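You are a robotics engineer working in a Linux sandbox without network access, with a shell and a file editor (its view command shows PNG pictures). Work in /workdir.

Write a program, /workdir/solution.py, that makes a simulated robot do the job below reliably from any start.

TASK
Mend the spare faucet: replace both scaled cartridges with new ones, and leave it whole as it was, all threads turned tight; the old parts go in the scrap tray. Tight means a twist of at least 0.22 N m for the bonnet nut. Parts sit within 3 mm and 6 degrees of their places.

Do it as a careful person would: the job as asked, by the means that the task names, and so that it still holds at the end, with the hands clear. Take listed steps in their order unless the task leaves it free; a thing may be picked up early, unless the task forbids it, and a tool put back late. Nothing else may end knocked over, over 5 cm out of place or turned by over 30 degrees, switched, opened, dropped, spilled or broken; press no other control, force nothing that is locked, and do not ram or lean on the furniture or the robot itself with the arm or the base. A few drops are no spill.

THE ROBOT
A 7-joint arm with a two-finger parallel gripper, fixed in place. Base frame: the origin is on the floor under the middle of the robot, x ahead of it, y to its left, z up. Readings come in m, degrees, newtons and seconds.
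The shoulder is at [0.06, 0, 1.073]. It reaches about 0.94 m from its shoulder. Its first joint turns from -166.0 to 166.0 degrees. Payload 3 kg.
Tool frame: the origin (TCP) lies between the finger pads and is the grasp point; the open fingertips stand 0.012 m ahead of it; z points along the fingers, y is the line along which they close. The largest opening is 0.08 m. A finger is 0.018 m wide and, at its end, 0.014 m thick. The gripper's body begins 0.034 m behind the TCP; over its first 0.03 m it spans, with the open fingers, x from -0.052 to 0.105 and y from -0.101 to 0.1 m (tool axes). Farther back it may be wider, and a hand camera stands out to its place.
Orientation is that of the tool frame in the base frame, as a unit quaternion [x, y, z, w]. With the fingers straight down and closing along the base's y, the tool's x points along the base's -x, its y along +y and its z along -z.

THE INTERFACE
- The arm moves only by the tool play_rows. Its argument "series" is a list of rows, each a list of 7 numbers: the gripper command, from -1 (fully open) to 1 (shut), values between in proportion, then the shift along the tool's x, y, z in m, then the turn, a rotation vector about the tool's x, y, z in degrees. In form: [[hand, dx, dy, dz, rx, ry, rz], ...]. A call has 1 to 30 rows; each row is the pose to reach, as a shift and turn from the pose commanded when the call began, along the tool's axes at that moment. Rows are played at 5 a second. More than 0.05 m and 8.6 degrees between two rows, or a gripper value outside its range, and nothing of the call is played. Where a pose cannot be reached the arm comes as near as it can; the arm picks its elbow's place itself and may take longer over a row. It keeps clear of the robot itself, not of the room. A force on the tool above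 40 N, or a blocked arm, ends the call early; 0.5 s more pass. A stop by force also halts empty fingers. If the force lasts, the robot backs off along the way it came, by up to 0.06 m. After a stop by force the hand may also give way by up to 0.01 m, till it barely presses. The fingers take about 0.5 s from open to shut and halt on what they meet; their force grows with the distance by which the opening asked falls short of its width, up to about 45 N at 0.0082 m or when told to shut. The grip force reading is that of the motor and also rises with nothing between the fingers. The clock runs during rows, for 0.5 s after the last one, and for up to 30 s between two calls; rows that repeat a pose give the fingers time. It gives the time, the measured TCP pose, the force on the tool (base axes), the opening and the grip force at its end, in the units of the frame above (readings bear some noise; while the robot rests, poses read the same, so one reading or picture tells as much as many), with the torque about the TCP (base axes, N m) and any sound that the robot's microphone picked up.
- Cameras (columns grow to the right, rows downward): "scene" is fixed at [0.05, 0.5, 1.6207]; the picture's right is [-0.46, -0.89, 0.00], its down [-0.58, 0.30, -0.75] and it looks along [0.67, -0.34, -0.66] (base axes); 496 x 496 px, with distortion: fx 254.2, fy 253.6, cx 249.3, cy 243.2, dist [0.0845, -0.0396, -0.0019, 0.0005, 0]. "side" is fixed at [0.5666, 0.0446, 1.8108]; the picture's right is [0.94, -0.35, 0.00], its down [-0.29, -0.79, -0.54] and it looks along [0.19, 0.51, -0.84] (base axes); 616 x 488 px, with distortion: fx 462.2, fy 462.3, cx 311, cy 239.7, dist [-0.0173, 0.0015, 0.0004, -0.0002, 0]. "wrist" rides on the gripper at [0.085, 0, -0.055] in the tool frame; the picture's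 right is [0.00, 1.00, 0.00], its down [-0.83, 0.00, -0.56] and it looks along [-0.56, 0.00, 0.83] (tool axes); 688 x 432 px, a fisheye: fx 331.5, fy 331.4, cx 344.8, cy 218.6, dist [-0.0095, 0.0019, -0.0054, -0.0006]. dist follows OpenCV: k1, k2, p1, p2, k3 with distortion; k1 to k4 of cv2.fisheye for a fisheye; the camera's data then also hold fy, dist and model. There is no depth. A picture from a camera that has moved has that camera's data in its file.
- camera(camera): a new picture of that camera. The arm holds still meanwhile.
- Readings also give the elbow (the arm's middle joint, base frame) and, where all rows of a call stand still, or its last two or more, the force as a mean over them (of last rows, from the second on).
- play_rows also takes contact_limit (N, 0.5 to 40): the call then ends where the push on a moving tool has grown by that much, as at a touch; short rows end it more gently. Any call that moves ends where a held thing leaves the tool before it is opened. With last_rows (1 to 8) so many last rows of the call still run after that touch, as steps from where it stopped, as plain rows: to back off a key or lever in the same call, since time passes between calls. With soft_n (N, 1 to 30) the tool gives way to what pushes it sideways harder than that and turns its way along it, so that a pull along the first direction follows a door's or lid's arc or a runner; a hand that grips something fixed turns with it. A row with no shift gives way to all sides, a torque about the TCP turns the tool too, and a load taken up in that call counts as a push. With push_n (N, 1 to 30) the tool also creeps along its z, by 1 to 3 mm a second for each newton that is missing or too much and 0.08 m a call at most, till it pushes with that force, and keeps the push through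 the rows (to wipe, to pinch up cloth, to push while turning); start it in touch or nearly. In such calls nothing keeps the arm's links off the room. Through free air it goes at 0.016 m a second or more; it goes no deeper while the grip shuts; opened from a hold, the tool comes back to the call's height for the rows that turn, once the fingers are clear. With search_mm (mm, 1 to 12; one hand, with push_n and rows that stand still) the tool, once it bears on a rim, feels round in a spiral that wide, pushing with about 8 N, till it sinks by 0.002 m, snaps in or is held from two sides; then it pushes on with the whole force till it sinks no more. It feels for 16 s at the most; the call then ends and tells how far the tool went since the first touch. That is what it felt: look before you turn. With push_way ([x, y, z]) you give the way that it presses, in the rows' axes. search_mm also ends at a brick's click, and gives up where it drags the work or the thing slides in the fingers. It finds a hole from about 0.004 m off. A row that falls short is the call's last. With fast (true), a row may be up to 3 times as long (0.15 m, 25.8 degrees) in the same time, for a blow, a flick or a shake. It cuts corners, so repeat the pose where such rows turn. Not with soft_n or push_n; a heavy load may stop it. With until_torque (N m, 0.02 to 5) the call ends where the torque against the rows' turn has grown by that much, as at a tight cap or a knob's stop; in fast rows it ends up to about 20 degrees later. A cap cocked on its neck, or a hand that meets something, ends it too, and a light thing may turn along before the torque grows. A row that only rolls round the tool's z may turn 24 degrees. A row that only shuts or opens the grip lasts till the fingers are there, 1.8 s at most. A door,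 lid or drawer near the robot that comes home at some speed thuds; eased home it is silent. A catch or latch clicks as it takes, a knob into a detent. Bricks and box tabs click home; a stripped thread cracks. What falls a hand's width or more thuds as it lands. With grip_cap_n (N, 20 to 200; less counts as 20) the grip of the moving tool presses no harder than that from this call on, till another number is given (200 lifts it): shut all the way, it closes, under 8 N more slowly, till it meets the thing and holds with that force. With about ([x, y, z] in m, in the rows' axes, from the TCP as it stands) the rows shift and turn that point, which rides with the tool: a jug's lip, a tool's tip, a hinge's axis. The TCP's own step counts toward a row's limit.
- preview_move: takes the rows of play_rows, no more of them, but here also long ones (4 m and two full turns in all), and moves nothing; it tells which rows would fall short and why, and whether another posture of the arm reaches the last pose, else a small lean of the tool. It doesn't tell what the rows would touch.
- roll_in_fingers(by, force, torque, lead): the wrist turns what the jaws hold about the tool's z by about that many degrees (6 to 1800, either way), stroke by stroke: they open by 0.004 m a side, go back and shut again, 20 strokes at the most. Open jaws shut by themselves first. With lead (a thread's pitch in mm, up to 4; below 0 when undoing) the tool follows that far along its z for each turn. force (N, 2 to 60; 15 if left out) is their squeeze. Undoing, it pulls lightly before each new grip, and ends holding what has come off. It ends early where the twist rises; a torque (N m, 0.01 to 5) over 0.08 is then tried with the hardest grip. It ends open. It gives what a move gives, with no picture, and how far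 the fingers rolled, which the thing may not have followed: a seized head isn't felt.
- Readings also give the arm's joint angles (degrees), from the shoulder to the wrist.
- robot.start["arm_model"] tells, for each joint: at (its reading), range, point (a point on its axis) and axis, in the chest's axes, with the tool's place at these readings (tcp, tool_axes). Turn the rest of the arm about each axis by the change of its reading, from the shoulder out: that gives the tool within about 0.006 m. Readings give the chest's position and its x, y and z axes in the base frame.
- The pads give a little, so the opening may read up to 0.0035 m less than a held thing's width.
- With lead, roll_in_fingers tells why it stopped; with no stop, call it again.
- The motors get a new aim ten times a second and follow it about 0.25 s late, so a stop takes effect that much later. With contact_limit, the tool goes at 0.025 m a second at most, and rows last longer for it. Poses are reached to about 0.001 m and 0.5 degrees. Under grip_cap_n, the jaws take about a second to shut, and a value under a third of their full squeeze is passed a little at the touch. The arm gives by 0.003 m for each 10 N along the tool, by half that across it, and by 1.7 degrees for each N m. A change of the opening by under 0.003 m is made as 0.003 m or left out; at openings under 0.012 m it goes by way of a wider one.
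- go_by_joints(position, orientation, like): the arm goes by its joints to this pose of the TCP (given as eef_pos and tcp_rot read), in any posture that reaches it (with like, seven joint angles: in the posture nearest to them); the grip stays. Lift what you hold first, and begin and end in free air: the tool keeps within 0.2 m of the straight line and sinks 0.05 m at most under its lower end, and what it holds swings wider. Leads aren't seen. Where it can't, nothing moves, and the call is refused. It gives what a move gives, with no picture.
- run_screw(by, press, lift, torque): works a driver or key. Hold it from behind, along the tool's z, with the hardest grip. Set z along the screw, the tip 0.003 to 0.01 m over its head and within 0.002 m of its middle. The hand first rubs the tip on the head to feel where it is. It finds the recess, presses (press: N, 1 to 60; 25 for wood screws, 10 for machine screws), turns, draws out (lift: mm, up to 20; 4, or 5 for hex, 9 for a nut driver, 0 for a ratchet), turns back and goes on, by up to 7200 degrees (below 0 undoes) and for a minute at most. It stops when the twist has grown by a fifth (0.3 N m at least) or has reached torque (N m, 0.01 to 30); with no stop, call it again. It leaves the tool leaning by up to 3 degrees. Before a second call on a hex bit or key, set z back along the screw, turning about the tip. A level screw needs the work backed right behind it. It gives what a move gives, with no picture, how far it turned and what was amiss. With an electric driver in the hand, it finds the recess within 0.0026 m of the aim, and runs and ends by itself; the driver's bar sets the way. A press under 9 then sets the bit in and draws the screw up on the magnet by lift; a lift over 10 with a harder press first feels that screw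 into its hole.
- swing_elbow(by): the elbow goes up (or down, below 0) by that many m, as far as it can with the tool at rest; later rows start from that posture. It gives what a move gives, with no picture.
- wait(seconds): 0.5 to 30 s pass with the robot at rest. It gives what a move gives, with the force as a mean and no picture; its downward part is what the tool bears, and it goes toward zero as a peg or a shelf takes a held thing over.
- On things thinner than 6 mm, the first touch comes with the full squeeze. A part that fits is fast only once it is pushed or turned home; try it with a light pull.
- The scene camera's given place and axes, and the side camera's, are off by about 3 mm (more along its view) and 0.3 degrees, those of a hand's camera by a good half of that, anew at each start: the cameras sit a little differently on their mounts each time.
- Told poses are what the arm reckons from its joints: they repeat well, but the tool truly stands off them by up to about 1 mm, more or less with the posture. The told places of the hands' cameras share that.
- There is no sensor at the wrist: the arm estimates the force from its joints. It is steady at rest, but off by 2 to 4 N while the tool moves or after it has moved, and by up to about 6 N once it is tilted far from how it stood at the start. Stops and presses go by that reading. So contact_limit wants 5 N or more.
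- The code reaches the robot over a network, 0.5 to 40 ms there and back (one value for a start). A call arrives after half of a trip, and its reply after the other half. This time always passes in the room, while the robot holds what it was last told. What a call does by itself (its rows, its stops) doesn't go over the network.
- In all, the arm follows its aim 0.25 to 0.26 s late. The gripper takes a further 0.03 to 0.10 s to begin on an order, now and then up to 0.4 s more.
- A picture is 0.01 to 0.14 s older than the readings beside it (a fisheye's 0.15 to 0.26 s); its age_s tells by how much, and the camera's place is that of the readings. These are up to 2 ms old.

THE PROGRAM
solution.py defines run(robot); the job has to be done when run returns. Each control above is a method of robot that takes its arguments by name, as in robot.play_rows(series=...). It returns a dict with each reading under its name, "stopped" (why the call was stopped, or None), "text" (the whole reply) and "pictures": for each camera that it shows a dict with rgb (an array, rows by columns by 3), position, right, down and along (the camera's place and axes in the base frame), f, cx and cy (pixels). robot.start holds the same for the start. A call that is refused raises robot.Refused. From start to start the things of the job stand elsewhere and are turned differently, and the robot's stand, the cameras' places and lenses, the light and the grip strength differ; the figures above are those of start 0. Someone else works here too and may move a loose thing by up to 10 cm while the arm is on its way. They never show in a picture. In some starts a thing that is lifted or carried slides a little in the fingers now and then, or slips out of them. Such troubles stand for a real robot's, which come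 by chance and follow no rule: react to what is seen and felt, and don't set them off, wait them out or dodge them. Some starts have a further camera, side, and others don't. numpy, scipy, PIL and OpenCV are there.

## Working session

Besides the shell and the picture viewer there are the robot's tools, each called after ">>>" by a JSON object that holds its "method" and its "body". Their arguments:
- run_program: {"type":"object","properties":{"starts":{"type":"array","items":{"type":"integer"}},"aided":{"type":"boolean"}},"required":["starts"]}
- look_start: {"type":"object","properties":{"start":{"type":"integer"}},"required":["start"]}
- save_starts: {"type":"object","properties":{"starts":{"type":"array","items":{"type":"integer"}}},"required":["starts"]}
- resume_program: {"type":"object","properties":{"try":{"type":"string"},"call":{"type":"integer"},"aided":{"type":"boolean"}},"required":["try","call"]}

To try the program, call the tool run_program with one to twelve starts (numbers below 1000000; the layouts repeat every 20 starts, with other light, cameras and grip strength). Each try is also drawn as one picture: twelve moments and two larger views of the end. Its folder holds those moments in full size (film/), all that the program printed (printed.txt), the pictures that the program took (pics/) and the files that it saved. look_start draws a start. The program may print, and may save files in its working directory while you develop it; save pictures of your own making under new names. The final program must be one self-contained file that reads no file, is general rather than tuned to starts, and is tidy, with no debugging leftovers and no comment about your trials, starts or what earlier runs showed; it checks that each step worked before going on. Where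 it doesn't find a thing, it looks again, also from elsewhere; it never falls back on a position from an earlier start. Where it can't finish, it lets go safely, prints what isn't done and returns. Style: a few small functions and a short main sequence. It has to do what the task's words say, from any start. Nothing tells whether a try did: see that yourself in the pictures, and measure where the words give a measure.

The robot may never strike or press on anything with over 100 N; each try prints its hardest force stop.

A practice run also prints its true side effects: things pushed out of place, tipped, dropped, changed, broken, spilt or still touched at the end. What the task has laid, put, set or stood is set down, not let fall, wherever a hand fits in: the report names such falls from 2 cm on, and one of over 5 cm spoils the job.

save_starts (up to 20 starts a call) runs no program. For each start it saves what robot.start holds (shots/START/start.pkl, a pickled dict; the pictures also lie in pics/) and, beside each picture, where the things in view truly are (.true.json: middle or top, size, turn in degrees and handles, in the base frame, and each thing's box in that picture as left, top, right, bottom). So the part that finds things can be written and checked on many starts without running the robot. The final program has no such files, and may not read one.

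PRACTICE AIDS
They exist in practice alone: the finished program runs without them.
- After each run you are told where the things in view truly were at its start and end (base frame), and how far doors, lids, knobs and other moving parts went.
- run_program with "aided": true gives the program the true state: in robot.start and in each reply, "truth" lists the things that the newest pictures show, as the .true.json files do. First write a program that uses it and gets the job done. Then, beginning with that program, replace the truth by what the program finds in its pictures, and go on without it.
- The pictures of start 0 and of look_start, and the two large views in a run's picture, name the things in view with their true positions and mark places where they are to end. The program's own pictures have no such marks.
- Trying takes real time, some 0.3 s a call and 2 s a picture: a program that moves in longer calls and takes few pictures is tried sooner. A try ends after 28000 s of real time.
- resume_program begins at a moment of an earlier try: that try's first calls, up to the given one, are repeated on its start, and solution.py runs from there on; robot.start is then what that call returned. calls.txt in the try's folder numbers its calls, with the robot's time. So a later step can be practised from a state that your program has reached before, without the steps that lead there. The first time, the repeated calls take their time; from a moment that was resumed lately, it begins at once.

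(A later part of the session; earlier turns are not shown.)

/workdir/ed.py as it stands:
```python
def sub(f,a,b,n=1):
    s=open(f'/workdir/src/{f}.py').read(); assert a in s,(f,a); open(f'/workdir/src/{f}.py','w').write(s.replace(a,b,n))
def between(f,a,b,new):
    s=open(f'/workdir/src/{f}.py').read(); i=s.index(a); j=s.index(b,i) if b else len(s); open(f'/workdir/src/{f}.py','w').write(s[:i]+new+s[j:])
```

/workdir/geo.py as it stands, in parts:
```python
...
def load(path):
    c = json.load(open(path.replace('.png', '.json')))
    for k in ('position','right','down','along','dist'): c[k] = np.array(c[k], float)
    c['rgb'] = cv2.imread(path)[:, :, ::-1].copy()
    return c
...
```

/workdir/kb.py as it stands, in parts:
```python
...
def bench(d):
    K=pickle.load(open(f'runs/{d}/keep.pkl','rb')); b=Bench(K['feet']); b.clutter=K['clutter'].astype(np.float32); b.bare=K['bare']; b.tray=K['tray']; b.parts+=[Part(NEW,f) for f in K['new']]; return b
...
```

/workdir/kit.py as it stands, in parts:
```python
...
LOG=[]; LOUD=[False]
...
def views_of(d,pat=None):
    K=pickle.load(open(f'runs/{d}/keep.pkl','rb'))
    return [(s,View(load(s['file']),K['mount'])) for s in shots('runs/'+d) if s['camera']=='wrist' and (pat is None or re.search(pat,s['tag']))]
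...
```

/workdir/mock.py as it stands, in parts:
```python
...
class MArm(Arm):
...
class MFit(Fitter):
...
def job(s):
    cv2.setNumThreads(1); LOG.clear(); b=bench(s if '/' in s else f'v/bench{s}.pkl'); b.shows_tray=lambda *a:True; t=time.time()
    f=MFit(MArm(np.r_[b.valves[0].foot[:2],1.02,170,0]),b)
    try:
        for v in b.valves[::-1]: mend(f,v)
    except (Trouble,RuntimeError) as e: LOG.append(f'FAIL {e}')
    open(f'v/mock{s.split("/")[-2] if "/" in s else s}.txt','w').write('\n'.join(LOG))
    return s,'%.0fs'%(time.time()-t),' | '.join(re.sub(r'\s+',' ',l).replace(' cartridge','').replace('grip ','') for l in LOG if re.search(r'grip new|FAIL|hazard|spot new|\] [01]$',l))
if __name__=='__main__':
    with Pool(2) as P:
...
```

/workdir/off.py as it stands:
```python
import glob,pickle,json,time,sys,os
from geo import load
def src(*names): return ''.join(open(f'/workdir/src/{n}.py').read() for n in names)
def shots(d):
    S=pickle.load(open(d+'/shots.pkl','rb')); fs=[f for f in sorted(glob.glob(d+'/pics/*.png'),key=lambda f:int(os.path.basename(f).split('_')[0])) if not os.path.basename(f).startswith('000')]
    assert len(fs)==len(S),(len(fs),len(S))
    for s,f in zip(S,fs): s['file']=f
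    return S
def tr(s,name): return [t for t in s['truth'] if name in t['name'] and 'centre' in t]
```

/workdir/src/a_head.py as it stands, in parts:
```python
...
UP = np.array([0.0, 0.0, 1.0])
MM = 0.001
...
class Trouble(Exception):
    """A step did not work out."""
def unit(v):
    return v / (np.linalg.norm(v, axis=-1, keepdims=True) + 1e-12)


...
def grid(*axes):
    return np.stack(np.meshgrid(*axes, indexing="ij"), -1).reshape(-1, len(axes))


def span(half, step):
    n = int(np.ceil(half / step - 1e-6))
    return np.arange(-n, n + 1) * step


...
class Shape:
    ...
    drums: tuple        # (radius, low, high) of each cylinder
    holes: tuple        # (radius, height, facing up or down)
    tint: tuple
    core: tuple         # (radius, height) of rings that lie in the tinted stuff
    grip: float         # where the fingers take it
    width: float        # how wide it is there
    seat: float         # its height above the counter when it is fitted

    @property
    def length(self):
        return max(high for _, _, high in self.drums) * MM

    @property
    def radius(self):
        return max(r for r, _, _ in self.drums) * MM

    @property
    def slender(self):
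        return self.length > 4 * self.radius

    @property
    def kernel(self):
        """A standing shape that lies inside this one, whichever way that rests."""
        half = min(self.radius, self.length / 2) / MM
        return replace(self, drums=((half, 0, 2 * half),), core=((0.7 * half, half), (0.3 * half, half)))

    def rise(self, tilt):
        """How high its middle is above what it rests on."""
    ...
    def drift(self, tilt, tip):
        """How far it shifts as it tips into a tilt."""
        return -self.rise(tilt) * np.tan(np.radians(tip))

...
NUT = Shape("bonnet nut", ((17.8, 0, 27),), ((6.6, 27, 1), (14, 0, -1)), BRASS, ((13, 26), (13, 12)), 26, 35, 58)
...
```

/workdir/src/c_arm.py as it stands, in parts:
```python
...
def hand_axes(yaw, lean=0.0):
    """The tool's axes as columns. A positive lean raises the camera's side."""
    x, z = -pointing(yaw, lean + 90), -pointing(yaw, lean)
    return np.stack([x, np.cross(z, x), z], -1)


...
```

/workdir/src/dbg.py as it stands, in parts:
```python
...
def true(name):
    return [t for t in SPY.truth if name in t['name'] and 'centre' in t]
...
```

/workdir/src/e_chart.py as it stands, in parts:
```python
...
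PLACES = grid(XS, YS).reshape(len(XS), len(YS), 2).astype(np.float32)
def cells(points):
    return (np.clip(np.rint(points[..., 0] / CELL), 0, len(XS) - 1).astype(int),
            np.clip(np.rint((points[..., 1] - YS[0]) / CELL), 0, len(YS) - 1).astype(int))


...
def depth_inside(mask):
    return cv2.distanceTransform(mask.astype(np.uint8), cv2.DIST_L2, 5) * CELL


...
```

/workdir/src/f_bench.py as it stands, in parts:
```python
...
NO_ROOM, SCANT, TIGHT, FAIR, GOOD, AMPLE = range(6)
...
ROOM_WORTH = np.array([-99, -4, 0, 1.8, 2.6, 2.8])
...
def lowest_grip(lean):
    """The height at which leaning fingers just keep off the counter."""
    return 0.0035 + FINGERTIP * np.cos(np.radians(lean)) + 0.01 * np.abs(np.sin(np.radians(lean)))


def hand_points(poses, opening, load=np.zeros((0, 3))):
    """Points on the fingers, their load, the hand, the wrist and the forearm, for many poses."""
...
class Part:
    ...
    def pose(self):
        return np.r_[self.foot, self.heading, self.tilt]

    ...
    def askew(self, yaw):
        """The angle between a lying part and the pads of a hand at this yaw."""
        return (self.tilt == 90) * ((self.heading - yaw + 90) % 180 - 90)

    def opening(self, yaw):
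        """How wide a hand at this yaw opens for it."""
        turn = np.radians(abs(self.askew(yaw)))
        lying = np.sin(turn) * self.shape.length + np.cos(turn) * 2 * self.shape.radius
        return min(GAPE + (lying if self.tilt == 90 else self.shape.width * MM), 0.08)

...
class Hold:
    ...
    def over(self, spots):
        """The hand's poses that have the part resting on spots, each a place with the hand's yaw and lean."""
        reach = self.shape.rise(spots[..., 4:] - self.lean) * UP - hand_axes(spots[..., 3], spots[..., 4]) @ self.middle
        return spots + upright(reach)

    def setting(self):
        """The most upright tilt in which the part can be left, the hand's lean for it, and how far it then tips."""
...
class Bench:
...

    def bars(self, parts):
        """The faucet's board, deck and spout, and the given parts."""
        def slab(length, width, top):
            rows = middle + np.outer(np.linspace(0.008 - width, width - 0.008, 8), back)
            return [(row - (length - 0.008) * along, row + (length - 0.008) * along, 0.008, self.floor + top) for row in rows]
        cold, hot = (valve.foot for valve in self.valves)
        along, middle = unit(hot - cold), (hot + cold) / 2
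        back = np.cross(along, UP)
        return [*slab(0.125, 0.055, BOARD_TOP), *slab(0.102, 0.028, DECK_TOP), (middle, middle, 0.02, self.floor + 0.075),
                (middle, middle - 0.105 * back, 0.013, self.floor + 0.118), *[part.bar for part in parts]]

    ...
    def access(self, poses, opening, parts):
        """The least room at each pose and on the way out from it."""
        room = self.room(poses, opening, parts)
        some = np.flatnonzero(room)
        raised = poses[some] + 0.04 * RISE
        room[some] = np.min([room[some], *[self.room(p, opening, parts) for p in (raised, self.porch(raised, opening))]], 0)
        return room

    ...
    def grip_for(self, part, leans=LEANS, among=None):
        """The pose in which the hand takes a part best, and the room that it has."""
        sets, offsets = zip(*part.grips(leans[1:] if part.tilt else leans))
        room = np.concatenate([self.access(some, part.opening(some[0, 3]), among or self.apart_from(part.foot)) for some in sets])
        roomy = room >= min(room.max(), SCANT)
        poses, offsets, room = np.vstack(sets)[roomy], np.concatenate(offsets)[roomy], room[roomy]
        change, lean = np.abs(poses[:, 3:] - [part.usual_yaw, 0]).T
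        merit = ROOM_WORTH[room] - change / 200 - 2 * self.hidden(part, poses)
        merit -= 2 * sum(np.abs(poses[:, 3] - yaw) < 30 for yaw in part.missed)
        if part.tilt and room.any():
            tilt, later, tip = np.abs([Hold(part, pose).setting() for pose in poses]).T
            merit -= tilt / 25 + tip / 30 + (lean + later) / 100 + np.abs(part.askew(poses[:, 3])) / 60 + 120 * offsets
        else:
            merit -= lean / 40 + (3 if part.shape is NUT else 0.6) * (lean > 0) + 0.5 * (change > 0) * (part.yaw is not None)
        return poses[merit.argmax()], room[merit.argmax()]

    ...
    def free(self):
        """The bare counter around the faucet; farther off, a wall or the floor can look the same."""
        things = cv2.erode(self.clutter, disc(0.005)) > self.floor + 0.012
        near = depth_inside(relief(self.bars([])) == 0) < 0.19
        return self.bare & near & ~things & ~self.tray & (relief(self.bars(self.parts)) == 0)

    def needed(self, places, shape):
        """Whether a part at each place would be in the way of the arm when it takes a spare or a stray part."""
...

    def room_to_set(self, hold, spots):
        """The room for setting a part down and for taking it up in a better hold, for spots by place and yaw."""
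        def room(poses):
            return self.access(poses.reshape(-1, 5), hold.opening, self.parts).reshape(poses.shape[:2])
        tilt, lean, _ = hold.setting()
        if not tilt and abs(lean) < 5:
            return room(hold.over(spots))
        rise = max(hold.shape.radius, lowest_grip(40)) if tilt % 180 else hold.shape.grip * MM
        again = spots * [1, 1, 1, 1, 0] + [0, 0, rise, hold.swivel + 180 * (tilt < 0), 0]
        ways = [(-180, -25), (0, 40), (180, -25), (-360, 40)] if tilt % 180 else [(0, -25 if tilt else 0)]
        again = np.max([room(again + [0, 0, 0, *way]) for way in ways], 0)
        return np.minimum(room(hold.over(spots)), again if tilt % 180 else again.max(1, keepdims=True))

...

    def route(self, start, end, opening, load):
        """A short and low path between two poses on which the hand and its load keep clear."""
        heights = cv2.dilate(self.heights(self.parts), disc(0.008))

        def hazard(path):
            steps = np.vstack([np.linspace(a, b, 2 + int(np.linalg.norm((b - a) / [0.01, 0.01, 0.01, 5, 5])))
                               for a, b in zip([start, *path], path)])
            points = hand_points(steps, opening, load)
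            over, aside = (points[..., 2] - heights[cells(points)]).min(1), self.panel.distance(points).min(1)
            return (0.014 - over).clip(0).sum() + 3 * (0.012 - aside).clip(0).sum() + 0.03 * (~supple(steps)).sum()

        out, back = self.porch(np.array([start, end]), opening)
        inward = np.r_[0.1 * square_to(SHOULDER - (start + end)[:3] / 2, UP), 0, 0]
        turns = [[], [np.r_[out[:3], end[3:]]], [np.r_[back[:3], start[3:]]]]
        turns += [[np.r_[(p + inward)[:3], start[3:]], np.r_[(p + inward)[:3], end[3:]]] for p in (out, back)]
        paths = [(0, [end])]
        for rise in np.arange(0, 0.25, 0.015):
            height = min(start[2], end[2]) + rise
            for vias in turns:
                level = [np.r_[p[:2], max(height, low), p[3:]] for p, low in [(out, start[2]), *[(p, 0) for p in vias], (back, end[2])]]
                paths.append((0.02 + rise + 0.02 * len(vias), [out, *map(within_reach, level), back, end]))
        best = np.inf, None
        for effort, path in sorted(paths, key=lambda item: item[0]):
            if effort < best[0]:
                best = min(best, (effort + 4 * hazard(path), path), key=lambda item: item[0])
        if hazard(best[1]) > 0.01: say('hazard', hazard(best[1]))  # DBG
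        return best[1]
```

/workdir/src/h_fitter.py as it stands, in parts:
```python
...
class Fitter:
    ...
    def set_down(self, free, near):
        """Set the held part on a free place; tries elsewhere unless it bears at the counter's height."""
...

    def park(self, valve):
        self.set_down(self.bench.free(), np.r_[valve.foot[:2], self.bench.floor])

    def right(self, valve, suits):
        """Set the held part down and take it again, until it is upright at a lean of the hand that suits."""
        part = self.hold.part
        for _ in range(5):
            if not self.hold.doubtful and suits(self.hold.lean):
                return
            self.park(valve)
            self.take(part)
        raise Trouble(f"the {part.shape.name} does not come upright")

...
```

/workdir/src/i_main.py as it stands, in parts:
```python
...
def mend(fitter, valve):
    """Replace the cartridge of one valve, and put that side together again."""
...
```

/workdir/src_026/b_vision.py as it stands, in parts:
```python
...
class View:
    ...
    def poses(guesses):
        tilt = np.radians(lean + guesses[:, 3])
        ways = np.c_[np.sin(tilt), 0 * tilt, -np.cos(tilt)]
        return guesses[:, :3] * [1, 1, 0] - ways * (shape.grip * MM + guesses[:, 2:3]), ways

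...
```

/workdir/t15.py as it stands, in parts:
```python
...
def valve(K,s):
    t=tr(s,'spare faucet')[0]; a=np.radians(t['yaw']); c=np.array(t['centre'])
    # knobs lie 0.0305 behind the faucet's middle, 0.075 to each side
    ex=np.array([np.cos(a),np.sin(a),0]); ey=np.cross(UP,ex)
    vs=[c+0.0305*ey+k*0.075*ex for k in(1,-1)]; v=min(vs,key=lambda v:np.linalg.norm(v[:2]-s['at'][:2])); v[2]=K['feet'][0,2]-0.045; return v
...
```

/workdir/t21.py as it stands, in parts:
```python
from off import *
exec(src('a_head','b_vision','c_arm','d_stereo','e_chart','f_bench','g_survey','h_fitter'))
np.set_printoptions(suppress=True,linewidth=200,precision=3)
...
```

View /workdir/v/a.png

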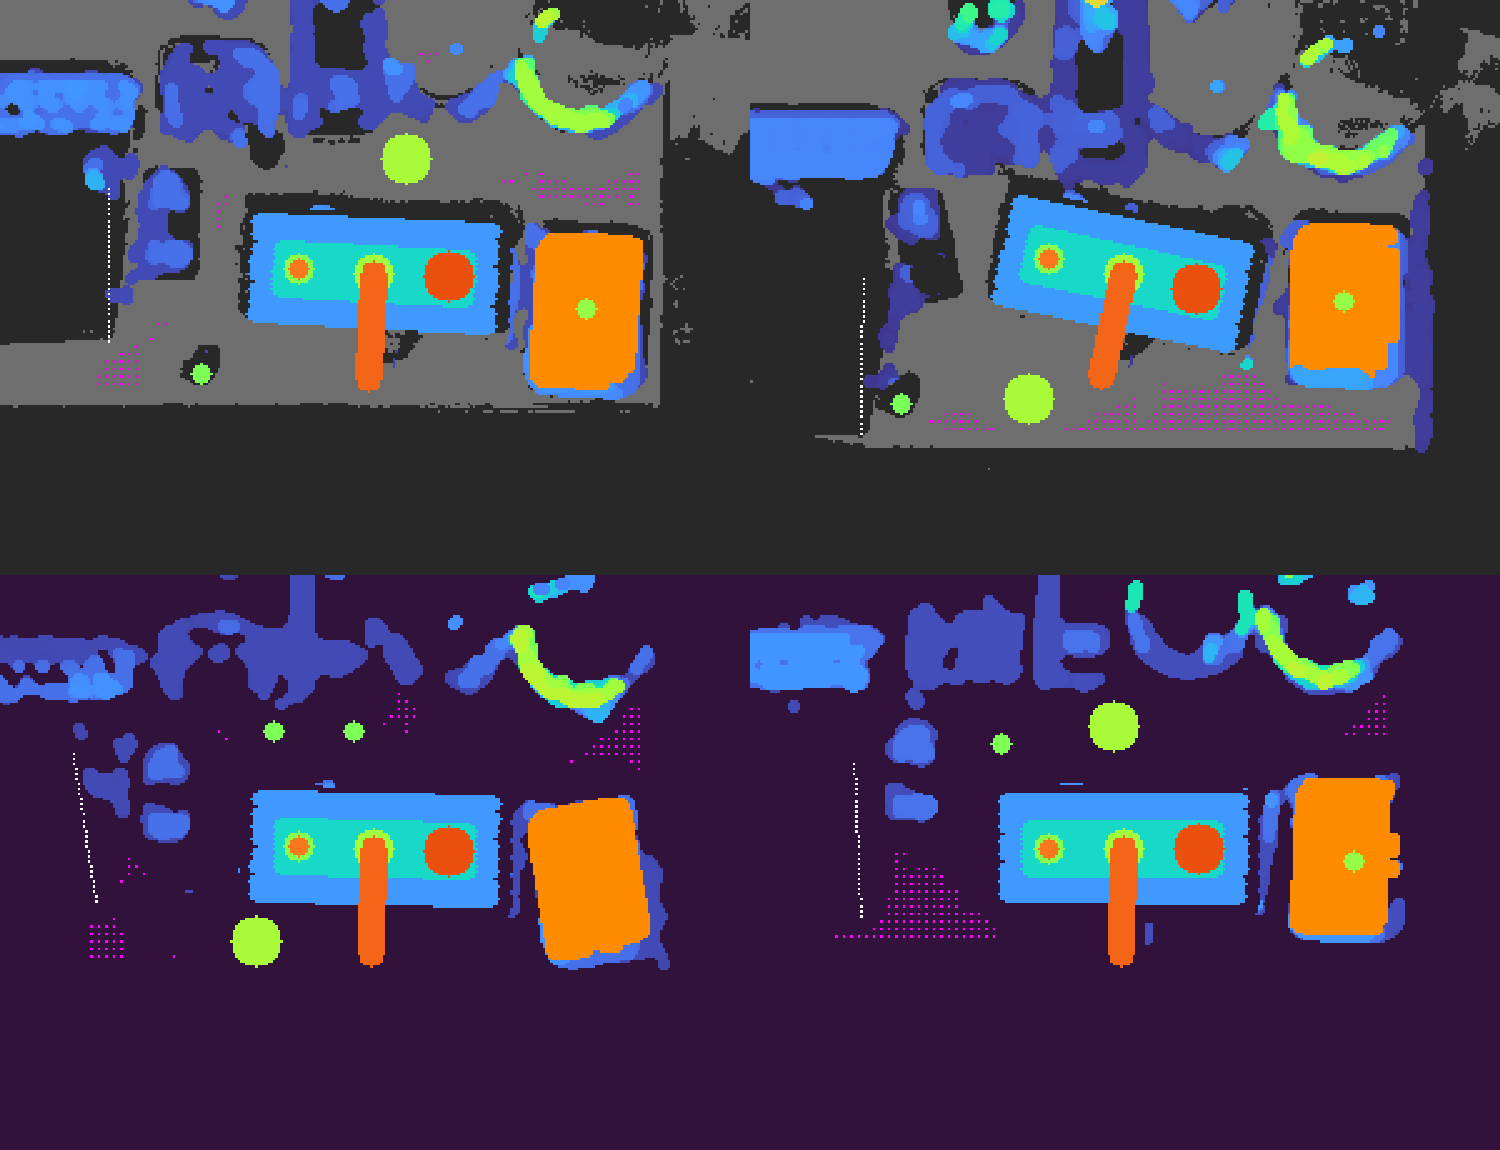

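```bash
cd /workdir; cat > e22.py <<'E'
from ed import *
between('f_bench','    def room_to_set(self, hold, spots):','    def route(self','''    def ease(self, hold, spots):
        """What the room is worth for setting a part down and for taking it up in a better hold, for spots by place and yaw."""
        def worth(poses):
            return ROOM_WORTH[self.access(poses.reshape(-1, 5), hold.opening, self.parts)].reshape(poses.shape[:2])
        tilt, lean, _ = hold.setting()
        down = worth(hold.over(spots))
        if not tilt and abs(lean) < 5:
            return down
        rise = max(hold.shape.radius, lowest_grip(40)) if tilt % 180 else hold.shape.grip * MM
        again = spots * [1, 1, 1, 1, 0] + [0, 0, rise, hold.swivel + 180 * (tilt < 0), 0]
        ways = [(-180, -25), (0, 40), (180, -25), (-360, 40)] if tilt % 180 else [(0, -25 if tilt else 0)]
        up = np.max([worth(again + [0, 0, 0, *way]) for way in ways], 0)
        return np.clip(up if tilt % 180 else up.max(1, keepdims=True), down - 7, down)

    def berth(self, poses, opening):
        """What it is worth that the fingers stay well away even from low things: glass is charted lower than it is."""
        aside = hand_axes(poses[..., 3])[..., 1] * (opening / 2 + 0.01)
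        fingers = poses[..., :3] + np.array([aside, -aside])
        return 40 * depth_inside(self.clutter < self.floor + 0.005)[cells(fingers)].min(0).clip(0, 0.04)

    def spot_for(self, hold, free, near, yaw):
        """A free place for a held part near another, with the yaw and lean of the hand that sets it there."""
        shape, (tilt, lean, tip) = hold.shape, hold.setting()
        size = np.hypot(shape.radius, shape.length / 2 * (tilt % 180 > 0)) + abs(shape.drift(tilt, tip))
        spare = (depth_inside(free) - size)[::3, ::3]
        places, spare = PLACES[::3, ::3][spare > 0.003], spare[spare > 0.003]
        worth = 110 * np.minimum(spare, 0.02) - 14 * np.linalg.norm(places - near[:2], axis=1) - 2 * self.needed(places, shape)
        turns, best, most = span(270, 15), None, -20
        for first in range(0, len(places), 300):
            picks = np.argsort(-worth)[first:first + 300]
            spots = grid(np.zeros(len(picks)), [0], [near[2]], yaw + turns, [lean]).reshape(len(picks), -1, 5)
            spots[..., :2] = places[picks, None]
            ease = self.ease(hold, spots)
            merit = worth[picks, None] + 0.7 * ease - np.abs(turns) / 150 + self.berth(spots, hold.opening)
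            if merit.max() > most:
                best, most = spots.reshape(-1, 5)[merit.argmax()], merit.max()
                chosen = ease.ravel()[merit.argmax()]  # DBG
            if ease.max() >= ROOM_WORTH[TIGHT]:
                break
        if best is None:
            raise Trouble(f"there is no free place for the {shape.name}")
        say('spot', shape.name, best, 'room', int(np.searchsorted(ROOM_WORTH, chosen + 0.01)) - 1, 'tilt', tilt)
        return best

''')
sub('f_bench','''        merit -= 2 * sum(np.abs(poses[:, 3] - yaw) < 30 for yaw in part.missed)
''','''        merit -= 2 * sum(np.abs(poses[:, 3] - yaw) < 30 for yaw in part.missed)
        merit += part.astray * self.berth(poses, part.opening(part.heading))
''')
sub('h_fitter','''        for _ in range(5):
            if not self.hold.doubtful and suits''','''        for _ in range(7):
            if not self.hold.doubtful and suits''')
sub('h_fitter','''    def park(self, valve):
        self.set_down(self.bench.free(), np.r_[valve.foot[:2], self.bench.floor])
''','''    def park(self, valve):
        """Set the held part down near a valve; the nut, which rolls easily, away from the counter's edge."""
        near = np.r_[valve.foot[:2], self.bench.floor] + 0.07 * self.bench.back * (self.hold.shape is NUT)
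        self.set_down(self.bench.free(), near)
''')
sub('f_bench','''    def bars(self, parts):
        """The faucet's board, deck and spout, and the given parts."""
        def slab(length, width, top):
            rows = middle + np.outer(np.linspace(0.008 - width, width - 0.008, 8), back)
            return [(row - (length - 0.008) * along, row + (length - 0.008) * along, 0.008, self.floor + top) for row in rows]
        cold, hot = (valve.foot for valve in self.valves)
        along, middle = unit(hot - cold), (hot + cold) / 2
        back = np.cross(along, UP)
''','''    @property
    def back(self):
        """The level direction away from the spout's end."""
        return np.cross(unit(self.valves[1].foot - self.valves[0].foot), UP)

    def bars(self, parts):
        """The faucet's board, deck and spout, and the given parts."""
        def slab(length, width, top):
            rows = middle + np.outer(np.linspace(0.008 - width, width - 0.008, 8), back)
            return [(row - (length - 0.008) * along, row + (length - 0.008) * along, 0.008, self.floor + top) for row in rows]
        middle, back, along = np.mean([valve.foot for valve in self.valves], 0), self.back, np.cross(UP, self.back)
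''')
E
PYTHONPATH=. python3 e22.py; (time python3 t49.py nut 2) 2>&1 | sed 's/ hazard [0-9.]*//g' | cut -c1-200
```

```text
(0, 0) 90 [110. -84.] ok gb5r2 sb5r4 gb-25r4 sb45r4 gb0r4 7
(0, 1) 0 [-119. -114.] ok gb15r2 sb15r3 gb0r3 3
(1, 0) 90 [-119.  133.] ok gb35r2 sb-31r2 gb0r4 4
(1, 1) 0 [-12. 103.] ok gb0r5 0
(2, 0) 90 [  99. -101.] ok gb5r2 sb5r3 gb45r5 sb-31r4 gb0r4 8
(2, 1) 180 [ 72. -88.] ok gh0r5 sh0r4 gb55r2 sb-31r3 gb45r5 sb-31r5 gb0r5 11
(3, 0) 0 [141. -72.] ok gb0r4 0
(3, 1) 90 [134.  87.] ok gb-15r3 sb-15r1 gb25r5 sb-31r3 gb0r4 7
(4, 0) 90 [-163.  151.] ok gb35r3 sb-31r3 gb0r5 4
(4, 1) 90 [-20. 137.] ok gb-15r3 sb45r5 gb0r4 4
(5, 0) 90 [-41. 137.] ok gb-5r3 sb-5r3 gb45r5 sb-31r1 gb0r5 8
(5, 1) 90 [49. 90.] ok gb5r5 sb5r2 gb-25r3 sb45r4 gb0r4 7
(6, 0) 0 [-95. -73.]  grasp nut the hand has no room at the nut gb0r0 1
(6, 1) 90 [-112.  -87.] ok gb-5r3 sb-5r3 gb45r4 sb-31r3 gb0r3 6
(7, 0) 0 [38. 88.] ok gb10r2 sb10r4 gb0r4 4
(7, 1) 90 [  9. 117.] ok gb15r4 sb15r2 gb-25r2 sb45r3 gb0r4 7
(8, 0) 180 [  55. -121.] ok gb55r2 sb-31r3 gb45r5 sb-31r4 gb0r5 7
(8, 1) 0 [ 82. -89.] ok gb50r3 sb45r4 gb0r4 3
(9, 0) 90 [186. -27.] ok gn0r4 sn0r4 gb5r2 sb5r4 gb45r4 sb-31r3 gb0r5 12
(9, 1) 90 [149. -40.] ok gb-5r3 sb-5r3 gb-15r4 sb45r3 gb0r3 6
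(10, 0) 90 [-22. 116.] ok gb5r3 sb5r4 gb25r4 sb-31r5 gb0r5 8
(10, 1) 0 [-59. 109.] ok gb10r2 sb10r3 gb0r4 4
(11, 0) 90 [150. -39.] ok gb-5r3 sb-5r2 gb-15r4 sb45r4 gb0r4 6
(11, 1) 0 [95. 90.] ok gb15r2 sb15r4 gb0r4 3
(12, 0) 90 [116. 102.] ok gb-5r3 sb-5r2 gb35r3 sb-31r3 gb0r4 7
(12, 1) 0 [130.  72.] ok gb0r2 1
(13, 0) 90 [210. -39.] ok gb45r3 sb45r3 gb-25r4 sb45r5 gb0r5 5
(13, 1) 90 [145. -92.] ok gb5r4 sb5r3 gb-15r4 sb45r4 gb0r5 5
(14, 0) 90 [88. 95.] ok gb15r3 sb15r4 gb-25r4 sb45r3 gb0r3 7
(14, 1) 90 [100.  88.] ok gb-15r1 sb45r3 gb0r3 4
(15, 0) 90 [ 40. -95.]  grasp nut the hand has no room at the nut gb-5r0 3
(15, 1) 180 [ 52. -90.]  grasp nut the hand has no room at the nut gb0r0 1
(16, 0) 0 [ 126. -100.] ok gb0r2 1
(16, 1) 180 [173. -43.] ok gb-10r4 sb-10r4 gb-25r5 sb45r0 gb45r4 sb45r0 gb25r4 sb25r2 gb-15r3 sb45r4 gb0r4 13
(17, 0) 90 [-28.  96.] ok gb-15r3 sb-15r3 gb45r4 sb-31r4 gb0r4 7
(17, 1) 90 [135. 108.] ok gb25r4 sb25r4 gb-25r4 sb45r5 gb0r4 6
(18, 0) 180 [161. -32.] ok gn0r5 sn0r5 gb40r4 sb-31r0 gb-15r4 sb45r4 gb0r5 10
(18, 1) 90 [-70.  80.] ok gb-15r3 sb45r4 gb0r3 3
(19, 0) 180 [141. -55.]  lift nut the nut does not come upright gb0r3 sb0r4 gb-25r4 sb45r0 gb45r4 sb45r0 gb45r4 sb45r0 gb45r4 sb45r0 gb45r4 sb45r0 gb45r4 sb45r0 gb45r4 21
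(19, 1) 180 [148.  25.] ok gb5r2 sb5r4 gb55r4 sb-31r0 gb-25r4 sb-25r2 gb-15r4 sb45r4 gb0r5 12
Trouble with the bonnet nut: the hand has no room at the bonnet nut.
Trouble with the bonnet nut: the bonnet nut does not come upright.
Trouble with the bonnet nut: the hand has no room at the bonnet nut.
Trouble with the bonnet nut: the hand has no room at the bonnet nut.
TOTAL 0 10 0.9
TOTAL 90 23 0.9565217391304348
TOTAL 180 7 0.7142857142857143

real	2m1.563s
user	3m47.979s
sys	0m8.570s
```

```bash
cd /workdir; cat > e23.py <<'E'
from ed import *
sub('f_bench','''        ways = [(-180, -25), (0, 40), (180, -25), (-360, 40)] if tilt % 180 else [(0, -25 if tilt else 0)]
        up = np.max([worth(again + [0, 0, 0, *way]) for way in ways], 0)
        return np.clip(up if tilt % 180 else up.max(1, keepdims=True), down - 7, down)
''','''        ways = [(-180, -25), (0, 40), (180, -25), (-360, 40), (0, 0), (-180, 0)] if tilt % 180 else [(0, -25 if tilt else 0)]
        up = np.max([worth(again + [0, 0, 0, *way]) - 5 * (tilt and not way[1]) for way in ways], 0)
        return np.clip(up if tilt % 180 else up.max(1, keepdims=True), down - 10, down)
''')
sub('f_bench','''            merit -= tilt / 25 + tip / 30 + (lean + later) / 100 +''','''            merit -= tilt * (60 + later) / 1500 + tip / 30 + (lean + later) / 100 +''')
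E
PYTHONPATH=. python3 e23.py; (time python3 t49.py nut 4) 2>&1 | sed 's/ hazard [0-9.]*//g' | grep -v "\] ok \(\S* \)\{1,7\}[0-9]*$" | cut -c1-200; python3 - <<'E'
import json,glob
seen={}
for f in glob.glob('shots/*/pics/*.true.json')+glob.glob('start0/pics/*.true.json'):
    j=json.load(open(f))
    for t in (j if isinstance(j,list) else j.get('things',[])):
        seen.setdefault(t['name'],t)
for k,t in seen.items(): print(k,t.get('centre'),t.get('size'))
E
```

```text
(6, 0) 0 [-95. -73.]  grasp nut the hand has no room at the nut gb0r0 1
(6, 2) 180 [147.  31.] ok gb-5r1 sb-5r3 gb0r4 sb0r4 gb55r4 sb-31r1 gb-5r4 sb-5r4 gb45r5 sb-31r4 gb0r5 17
(7, 1) 90 [  9. 117.] ok gb-5r4 sb-5r1 gb5r4 sb5r1 gb5r4 sb5r3 gb-15r4 sb45r4 gb0r4 18
(8, 3) 180 [-125.  106.]  lift nut the nut does not come upright gb0r3 sb0r4 gb0r5 sb0r4 gb0r5 sb0r4 gb0r5 sb0r4 gb0r5 sb0r4 gb0r5 sb0r4 gb0r5 sb0r4 gb0r5 17
(10, 3) 180 [-134.   67.]  lift nut the nut does not come upright gb0r4 sb0r3 gb0r5 sb0r3 gb0r5 sb0r3 gb0r5 sb0r3 gb0r5 sb0r3 gb0r5 sb0r3 gb0r5 sb0r3 gb0r5 15
(15, 0) 90 [ 40. -95.]  grasp nut the hand has no room at the nut gb-5r0 3
(15, 1) 180 [ 52. -90.]  grasp nut the hand has no room at the nut gb0r0 1
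(15, 2) 180 [ -13. -132.]  grasp nut the hand has no room at the nut gb0r0 1
(16, 2) 90 [  33. -100.]  grasp nut the hand has no room at the nut gb-5r0 2
(17, 3) 180 [ 84. 125.]  lift nut the nut does not come upright gb10r3 sb10r4 gb0r5 sb0r4 gb0r5 sb0r4 gb0r5 sb0r4 gb0r5 sb0r4 gb0r5 sb0r4 gb0r5 sb0r4 gb0r5 17
(18, 0) 180 [161. -32.] ok gn0r5 sn0r5 gb40r4 sb-31r1 gb-5r4 sb-5r3 gb45r4 sb-31r4 gb0r4 19
(18, 3) 180 [ -62. -102.]  grasp nut the hand has no room at the nut gb0r0 1
(19, 0) 180 [141. -55.]  lift nut the nut does not come upright gb0r3 sb0r4 gb0r4 sb0r4 gb0r4 sb0r4 gb0r4 sb0r4 gb0r4 sb0r4 gb0r4 sb0r4 gb0r4 sb0r4 gb0r4 18
(19, 1) 180 [148.  25.] ok gb0r2 sb0r4 gb55r4 sb-31r1 gb5r4 sb5r5 gb45r5 sb-31r4 gb0r5 17
Trouble with the bonnet nut: the hand has no room at the bonnet nut.
Trouble with the bonnet nut: the hand has no room at the bonnet nut.
Trouble with the bonnet nut: the hand has no room at the bonnet nut.
Trouble with the bonnet nut: the bonnet nut does not come upright.
Trouble with the bonnet nut: the hand has no room at the bonnet nut.
Trouble with the bonnet nut: the bonnet nut does not come upright.
Trouble with the bonnet nut: the bonnet nut does not come upright.
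Trouble with the bonnet nut: the hand has no room at the bonnet nut.
Trouble with the bonnet nut: the hand has no room at the bonnet nut.
Trouble with the bonnet nut: the bonnet nut does not come upright.
TOTAL 0 25 0.96
TOTAL 90 41 0.9512195121951219
TOTAL 180 14 0.5

real	4m20.397s
user	8m10.826s
sys	0m20.828s
spare faucet [0.478, 0.494, 0.919] [0.25, 0.169, 0.118]
brass cartridge [0.408, 0.665, 0.894] [0.018, 0.018, 0.068]
trim sleeve [0.512, 0.568, 0.928] [0.048, 0.048, 0.044]
hot knob [0.512, 0.568, 0.968] [0.044, 0.044, 0.034]
cold knob [0.504, 0.418, 0.968] [0.044, 0.044, 0.034]
scrap tray None [0.088, 0.138]
cartridge holder [0.555, 0.695, 0.871] [0.044, 0.1, 0.022]
salt crock [0.718, 0.135, 0.898] [0.128, 0.125, 0.075]
glass blending bowl [0.712, 0.272, 0.885] [0.116, 0.116, 0.051]
```

```bash
cd /workdir; cat > e24.py <<'E'
from ed import *
sub('f_bench','''            merit -= tilt * (60 + later) / 1500 + tip / 30 + (lean + later) / 100 + np.abs(part.askew(poses[:, 3])) / 60 + 120 * offsets
''','''            merit -= tilt / 25 + tip / 30 + (lean + later) / np.where(tilt < part.tilt, 100, 35)
            merit -= np.abs(part.askew(poses[:, 3])) / 60 + 120 * offsets
''')
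E
PYTHONPATH=. python3 e24.py; (time python3 t49.py nut 4) 2>&1 | sed 's/ hazard [0-9.]*//g' | grep -v "^Trouble" | grep -v "\] ok \(\S* \)\{1,7\}[0-9]*$" | cut -c1-200
```

```text
(5, 0) 90 [-41. 137.]  lift nut the nut does not come upright gb-5r3 sb-5r1 gb-5r4 sb-5r1 gb-5r4 sb-5r1 gb-5r4 sb-5r1 gb-5r4 sb-5r1 gb-5r4 sb-5r1 gb-5r4 sb-5r1 gb-5r4 36
(6, 0) 0 [-95. -73.]  grasp nut the hand has no room at the nut gb0r0 1
(7, 1) 90 [  9. 117.] ok gb-5r4 sb-5r1 gb5r4 sb5r1 gb5r4 sb5r3 gb-15r4 sb45r4 gb0r4 18
(10, 3) 180 [-134.   67.] ok gb0r4 sb0r3 gb-25r3 sb45r1 gb5r4 sb5r3 gb-25r3 sb45r3 gb0r4 12
(15, 0) 90 [ 40. -95.]  grasp nut the hand has no room at the nut gb-5r0 3
(15, 1) 180 [ 52. -90.]  grasp nut the hand has no room at the nut gb0r0 1
(15, 2) 180 [ -13. -132.]  grasp nut the hand has no room at the nut gb0r0 1
(16, 2) 90 [  33. -100.]  grasp nut the hand has no room at the nut gb-5r0 2
(18, 0) 180 [161. -32.] ok gn0r5 sn0r5 gb40r4 sb-31r1 gb-5r4 sb-5r3 gb45r4 sb-31r4 gb0r4 19
(18, 3) 180 [ -62. -102.]  grasp nut the hand has no room at the nut gb0r0 1
(19, 0) 180 [141. -55.] ok gb0r3 sb0r4 gb-25r4 sb45r1 gb5r5 sb5r4 gb-15r4 sb45r4 gb0r4 15
(19, 1) 180 [148.  25.] ok gb0r2 sb0r4 gb55r4 sb-31r1 gb5r4 sb5r5 gb45r5 sb-31r4 gb0r5 17
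TOTAL 0 25 0.96
TOTAL 90 41 0.926829268292683
TOTAL 180 14 0.7857142857142857

real	4m28.670s
user	8m25.372s
sys	0m18.719s
```

```bash
cd /workdir; cat > e25.py <<'E'
from ed import *
sub('f_bench','- 5 * (tilt and not way[1])','- 9 * (tilt and not way[1])')
sub('f_bench','down - 10, down)','down - 14, down)')
sub('f_bench','None, -20','None, -40')
E
PYTHONPATH=. python3 e25.py; python3 t49.py nut 4 "[(5,0),(7,1),(10,3),(18,0),(19,0),(19,1)]" 2>&1 | sed 's/ hazard [0-9.]*//g' | grep -v "^Trouble" | cut -c1-200
cat > t53.py <<'E'
# clearance of the planned moves from the true glass bowl and crock, and where the nut is parked
import kit,mock,json,glob
from mock import *
def offsets():
    O={}
    for i in range(20):
        for f in glob.glob(f'runs/*_start*/shots.pkl'):
            if int(f.split('start')[1].split('/')[0])%20!=i: continue
            for s in pickle.load(open(f,'rb')):
                for t in s.get('truth') or []:
                    if t['name']=='glass blending bowl' and i not in O: O[i]=np.array(t['centre'][:2])
            if i in O: break
    return O
if not os.path.exists('v/bowls.pkl'): pickle.dump(offsets(),open('v/bowls.pkl','wb'))
O=pickle.load(open('v/bowls.pkl','rb'))
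def job(s):
    cv2.setNumThreads(1); LOG.clear(); b=bench(s if '/' in s else f'v/bench{s}.pkl'); b.shows_tray=lambda *a:True
    i=int(s.split('start')[1].split('/')[0] if '/' in s else s)%20
    bowl=O.get(i); near=[]; spots=[]
    f=MFit(MArm(np.r_[b.valves[0].foot[:2],1.02,170,0]),b); _set=f.arm.set
    def set_(p):
        _set(p)
        if bowl is None: return
        P=hand_points(f.arm.pose[None],max(f.arm.width,f.hold.opening if f.hold else 0))[0]
        near.append(np.hypot((np.linalg.norm(P[:,:2]-bowl,axis=1)-0.058).clip(0),(P[:,2]-0.911).clip(0)).min())
    f.arm.set=set_; rel=f.release; c=np.mean([v.foot for v in b.valves],0)
    def release(foot,tilt=0):
        if foot[2]<b.floor+0.002: spots.append(f"{f.hold.shape.name[0]}({(foot-c)@np.cross(UP,b.back)*1000:.0f},{(foot-c)@b.back*1000:.0f})r{[l for l in LOG if l.startswith('spot')][-1].split('room ')[1][0]}")
        rel(foot,tilt)
    f.release=release; res='ok'
    try:
        for v in b.valves[::-1]: mend(f,v)
    except (Trouble,RuntimeError) as e: res=f'FAIL {e}'
    return s.replace('runs/','').replace('/keep.pkl',''),res,'bowl %.0f'%(1000*min(near,default=-1)),' '.join(spots),'maxhaz',max([float(l.split()[1]) for l in LOG if l.startswith('hazard')],default=0)
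if __name__=='__main__':
    with Pool(2) as P:
        for r in P.imap(job,sys.argv[1:] or [str(i) for i in range(20)]): print(*r,flush=True)
E
sed -i '2s/$/,os/' t53.py; (time python3 t53.py) 2>&1 | cut -c1-220
```

```text
(5, 0) 90 [-41. 137.] ok gb-5r3 sb-5r3 gb45r5 sb-31r1 gb0r5 9
(7, 1) 90 [  9. 117.] ok gb-5r4 sb-5r1 gb15r4 sb15r1 gb-5r4 sb-5r2 gb-15r4 sb45r4 gb0r5 17
(10, 3) 180 [-134.   67.] ok gb0r4 sb0r3 gb-25r3 sb45r0 gb-5r3 sb-5r4 gb45r5 sb-31r2 gb0r5 12
(18, 0) 180 [161. -32.] ok gn0r5 sn0r5 gb40r4 sb-31r0 gb-5r4 sb-5r3 gb45r4 sb-31r4 gb0r4 18
(19, 0) 180 [141. -55.] ok gb0r3 sb0r4 gb-25r4 sb45r0 gb5r5 sb5r4 gb-15r4 sb45r4 gb0r4 15
(19, 1) 180 [148.  25.] ok gb0r2 sb0r4 gb55r4 sb-31r0 gb-5r5 sb-5r4 gb45r5 sb-31r4 gb0r5 17
TOTAL 90 2 1.0
TOTAL 180 4 1.0
0 ok bowl 8 h(189,-95)r5 b(-79,-132)r4 n(-123,-143)r5 n(93,-118)r5 c(92,-103)r5 b(-68,102)r3 maxhaz 0.098
1 ok bowl 9 h(77,-123)r3 b(-23,112)r5 c(-159,118)r4 b(-46,116)r4 maxhaz 0
2 ok bowl 8 h(211,-110)r5 b(82,-128)r3 c(-82,-106)r4 b(-63,104)r4 maxhaz 0.135
3 ok bowl 17 h(-27,116)r5 b(190,-52)r4 c(-79,119)r5 b(-238,97)r4 maxhaz 0.012
4 ok bowl 1 h(180,-36)r5 b(-73,124)r5 c(-65,118)r4 b(-140,-84)r4 maxhaz 0
5 ok bowl 9 h(-86,-102)r4 b(-61,115)r5 c(-86,-102)r4 b(-77,108)r5 maxhaz 0
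6 ok bowl 0 h(209,-64)r5 b(27,111)r4 c(-87,-114)r4 b(-63,103)r4 maxhaz 0
7 ok bowl 20 h(96,118)r5 b(-2,120)r4 c(-208,-54)r5 b(-40,117)r5 maxhaz 0
8 ok bowl 10 h(-50,116)r5 b(91,-139)r5 c(-169,-67)r5 b(-50,116)r5 maxhaz 0
9 ok bowl 0 h(77,-123)r4 b(159,-111)r4 c(-88,-126)r5 b(-86,204)r4 maxhaz 0.013
10 ok bowl 6 h(165,-78)r5 b(-27,121)r4 c(-180,-65)r5 b(-27,114)r4 maxhaz 0
11 ok bowl 8 h(-86,-100)r4 b(-42,115)r5 n(118,-84)r4 c(-86,-100)r4 b(-50,115)r5 maxhaz 0.01
12 ok bowl 10 h(143,-87)r5 b(83,110)r4 c(-89,-107)r4 b(-68,107)r4 maxhaz 0
13 ok bowl 68 h(-78,-130)r4 b(155,-74)r4 n(99,-95)r5 n(225,-73)r3 c(-87,-124)r5 b(163,-72)r5 maxhaz 0
14 ok bowl 55 h(103,-102)r5 b(173,-73)r3 n(-62,-152)r4 c(-91,-107)r4 b(146,-89)r5 maxhaz 0
15 ok bowl 10 h(130,-112)r4 b(-87,-126)r4 c(-87,-111)r4 b(-26,99)r4 maxhaz 0
16 ok bowl 0 h(67,-142)r4 b(129,-101)r3 c(-87,-110)r4 b(-50,105)r4 maxhaz 0.05
17 ok bowl 11 h(-167,-83)r5 b(64,113)r5 c(-167,-83)r5 b(-48,116)r4 maxhaz 0
18 ok bowl 9 h(116,-95)r4 b(-6,111)r4 c(-36,119)r5 b(-171,122)r3 maxhaz 0.074
19 ok bowl 19 h(10,122)r4 b(181,-74)r4 c(-65,123)r4 b(25,114)r4 maxhaz 0

real	3m42.618s
user	6m35.227s
sys	0m25.741s
```

```bash
cd /workdir; cat src/x_survey.py off.py; cat src/[a-i]_*.py src/dbg.py src/x_survey.py > solution.py; python3 -m py_compile solution.py
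```

```text
VANTAGES = [(a, -0.13 + 0.06 * (i % 2), 0.24, 0) for i, a in enumerate(np.linspace(-0.22, 0.13, 8))] + [(0.02, -0.02, 0.10, 0), (-0.10, -0.02, 0.10, 90), (-0.03, -0.02, 0.10, 180), (0.02, -0.03, 0.11, 215)]
def run(robot):
    arm = Arm(robot)
    feet, score = find_knobs([View(p) for p in robot.start['pictures'].values()])
    say(feet, score)
    mid = feet.mean(0) + KNOB.length * UP; along = unit(feet[1] - feet[0]); back = np.cross(along, UP)
    base = np.degrees(np.arctan2(back[1], back[0]))
    for a, b, h, yaw in VANTAGES:
        arm.move(within_reach(mid + a * along + b * back + h * UP, base + yaw), base + yaw, 0)
        arm.look()
    arm.grip(0)
    k = np.array(true('cold knob')[0]['centre'])
    arm.move(k + 0.08 * UP, 90, 0); arm.look(); arm.go(k + 0.01 * UP, contact_limit=5); say('touch', arm.at); arm.move(k + 0.1 * UP)
import glob,pickle,json,time,sys,os
from geo import load
def src(*names): return ''.join(open(f'/workdir/src/{n}.py').read() for n in names)
def shots(d):
    S=pickle.load(open(d+'/shots.pkl','rb')); fs=[f for f in sorted(glob.glob(d+'/pics/*.png'),key=lambda f:int(os.path.basename(f).split('_')[0])) if not os.path.basename(f).startswith('000')]
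    assert len(fs)==len(S),(len(fs),len(S))
    for s,f in zip(S,fs): s['file']=f
    return S
def tr(s,name): return [t for t in s['truth'] if name in t['name'] and 'centre' in t]
```

```bash
cd /workdir; printf '\n_run = lambda robot: get_bearings(Arm(robot))\n' > src/x_survey.py; cat src/[a-i]_*.py src/dbg.py src/x_survey.py > solution.py; python3 -m py_compile solution.py; cp -r src src_041
```

```text
(no output)
```

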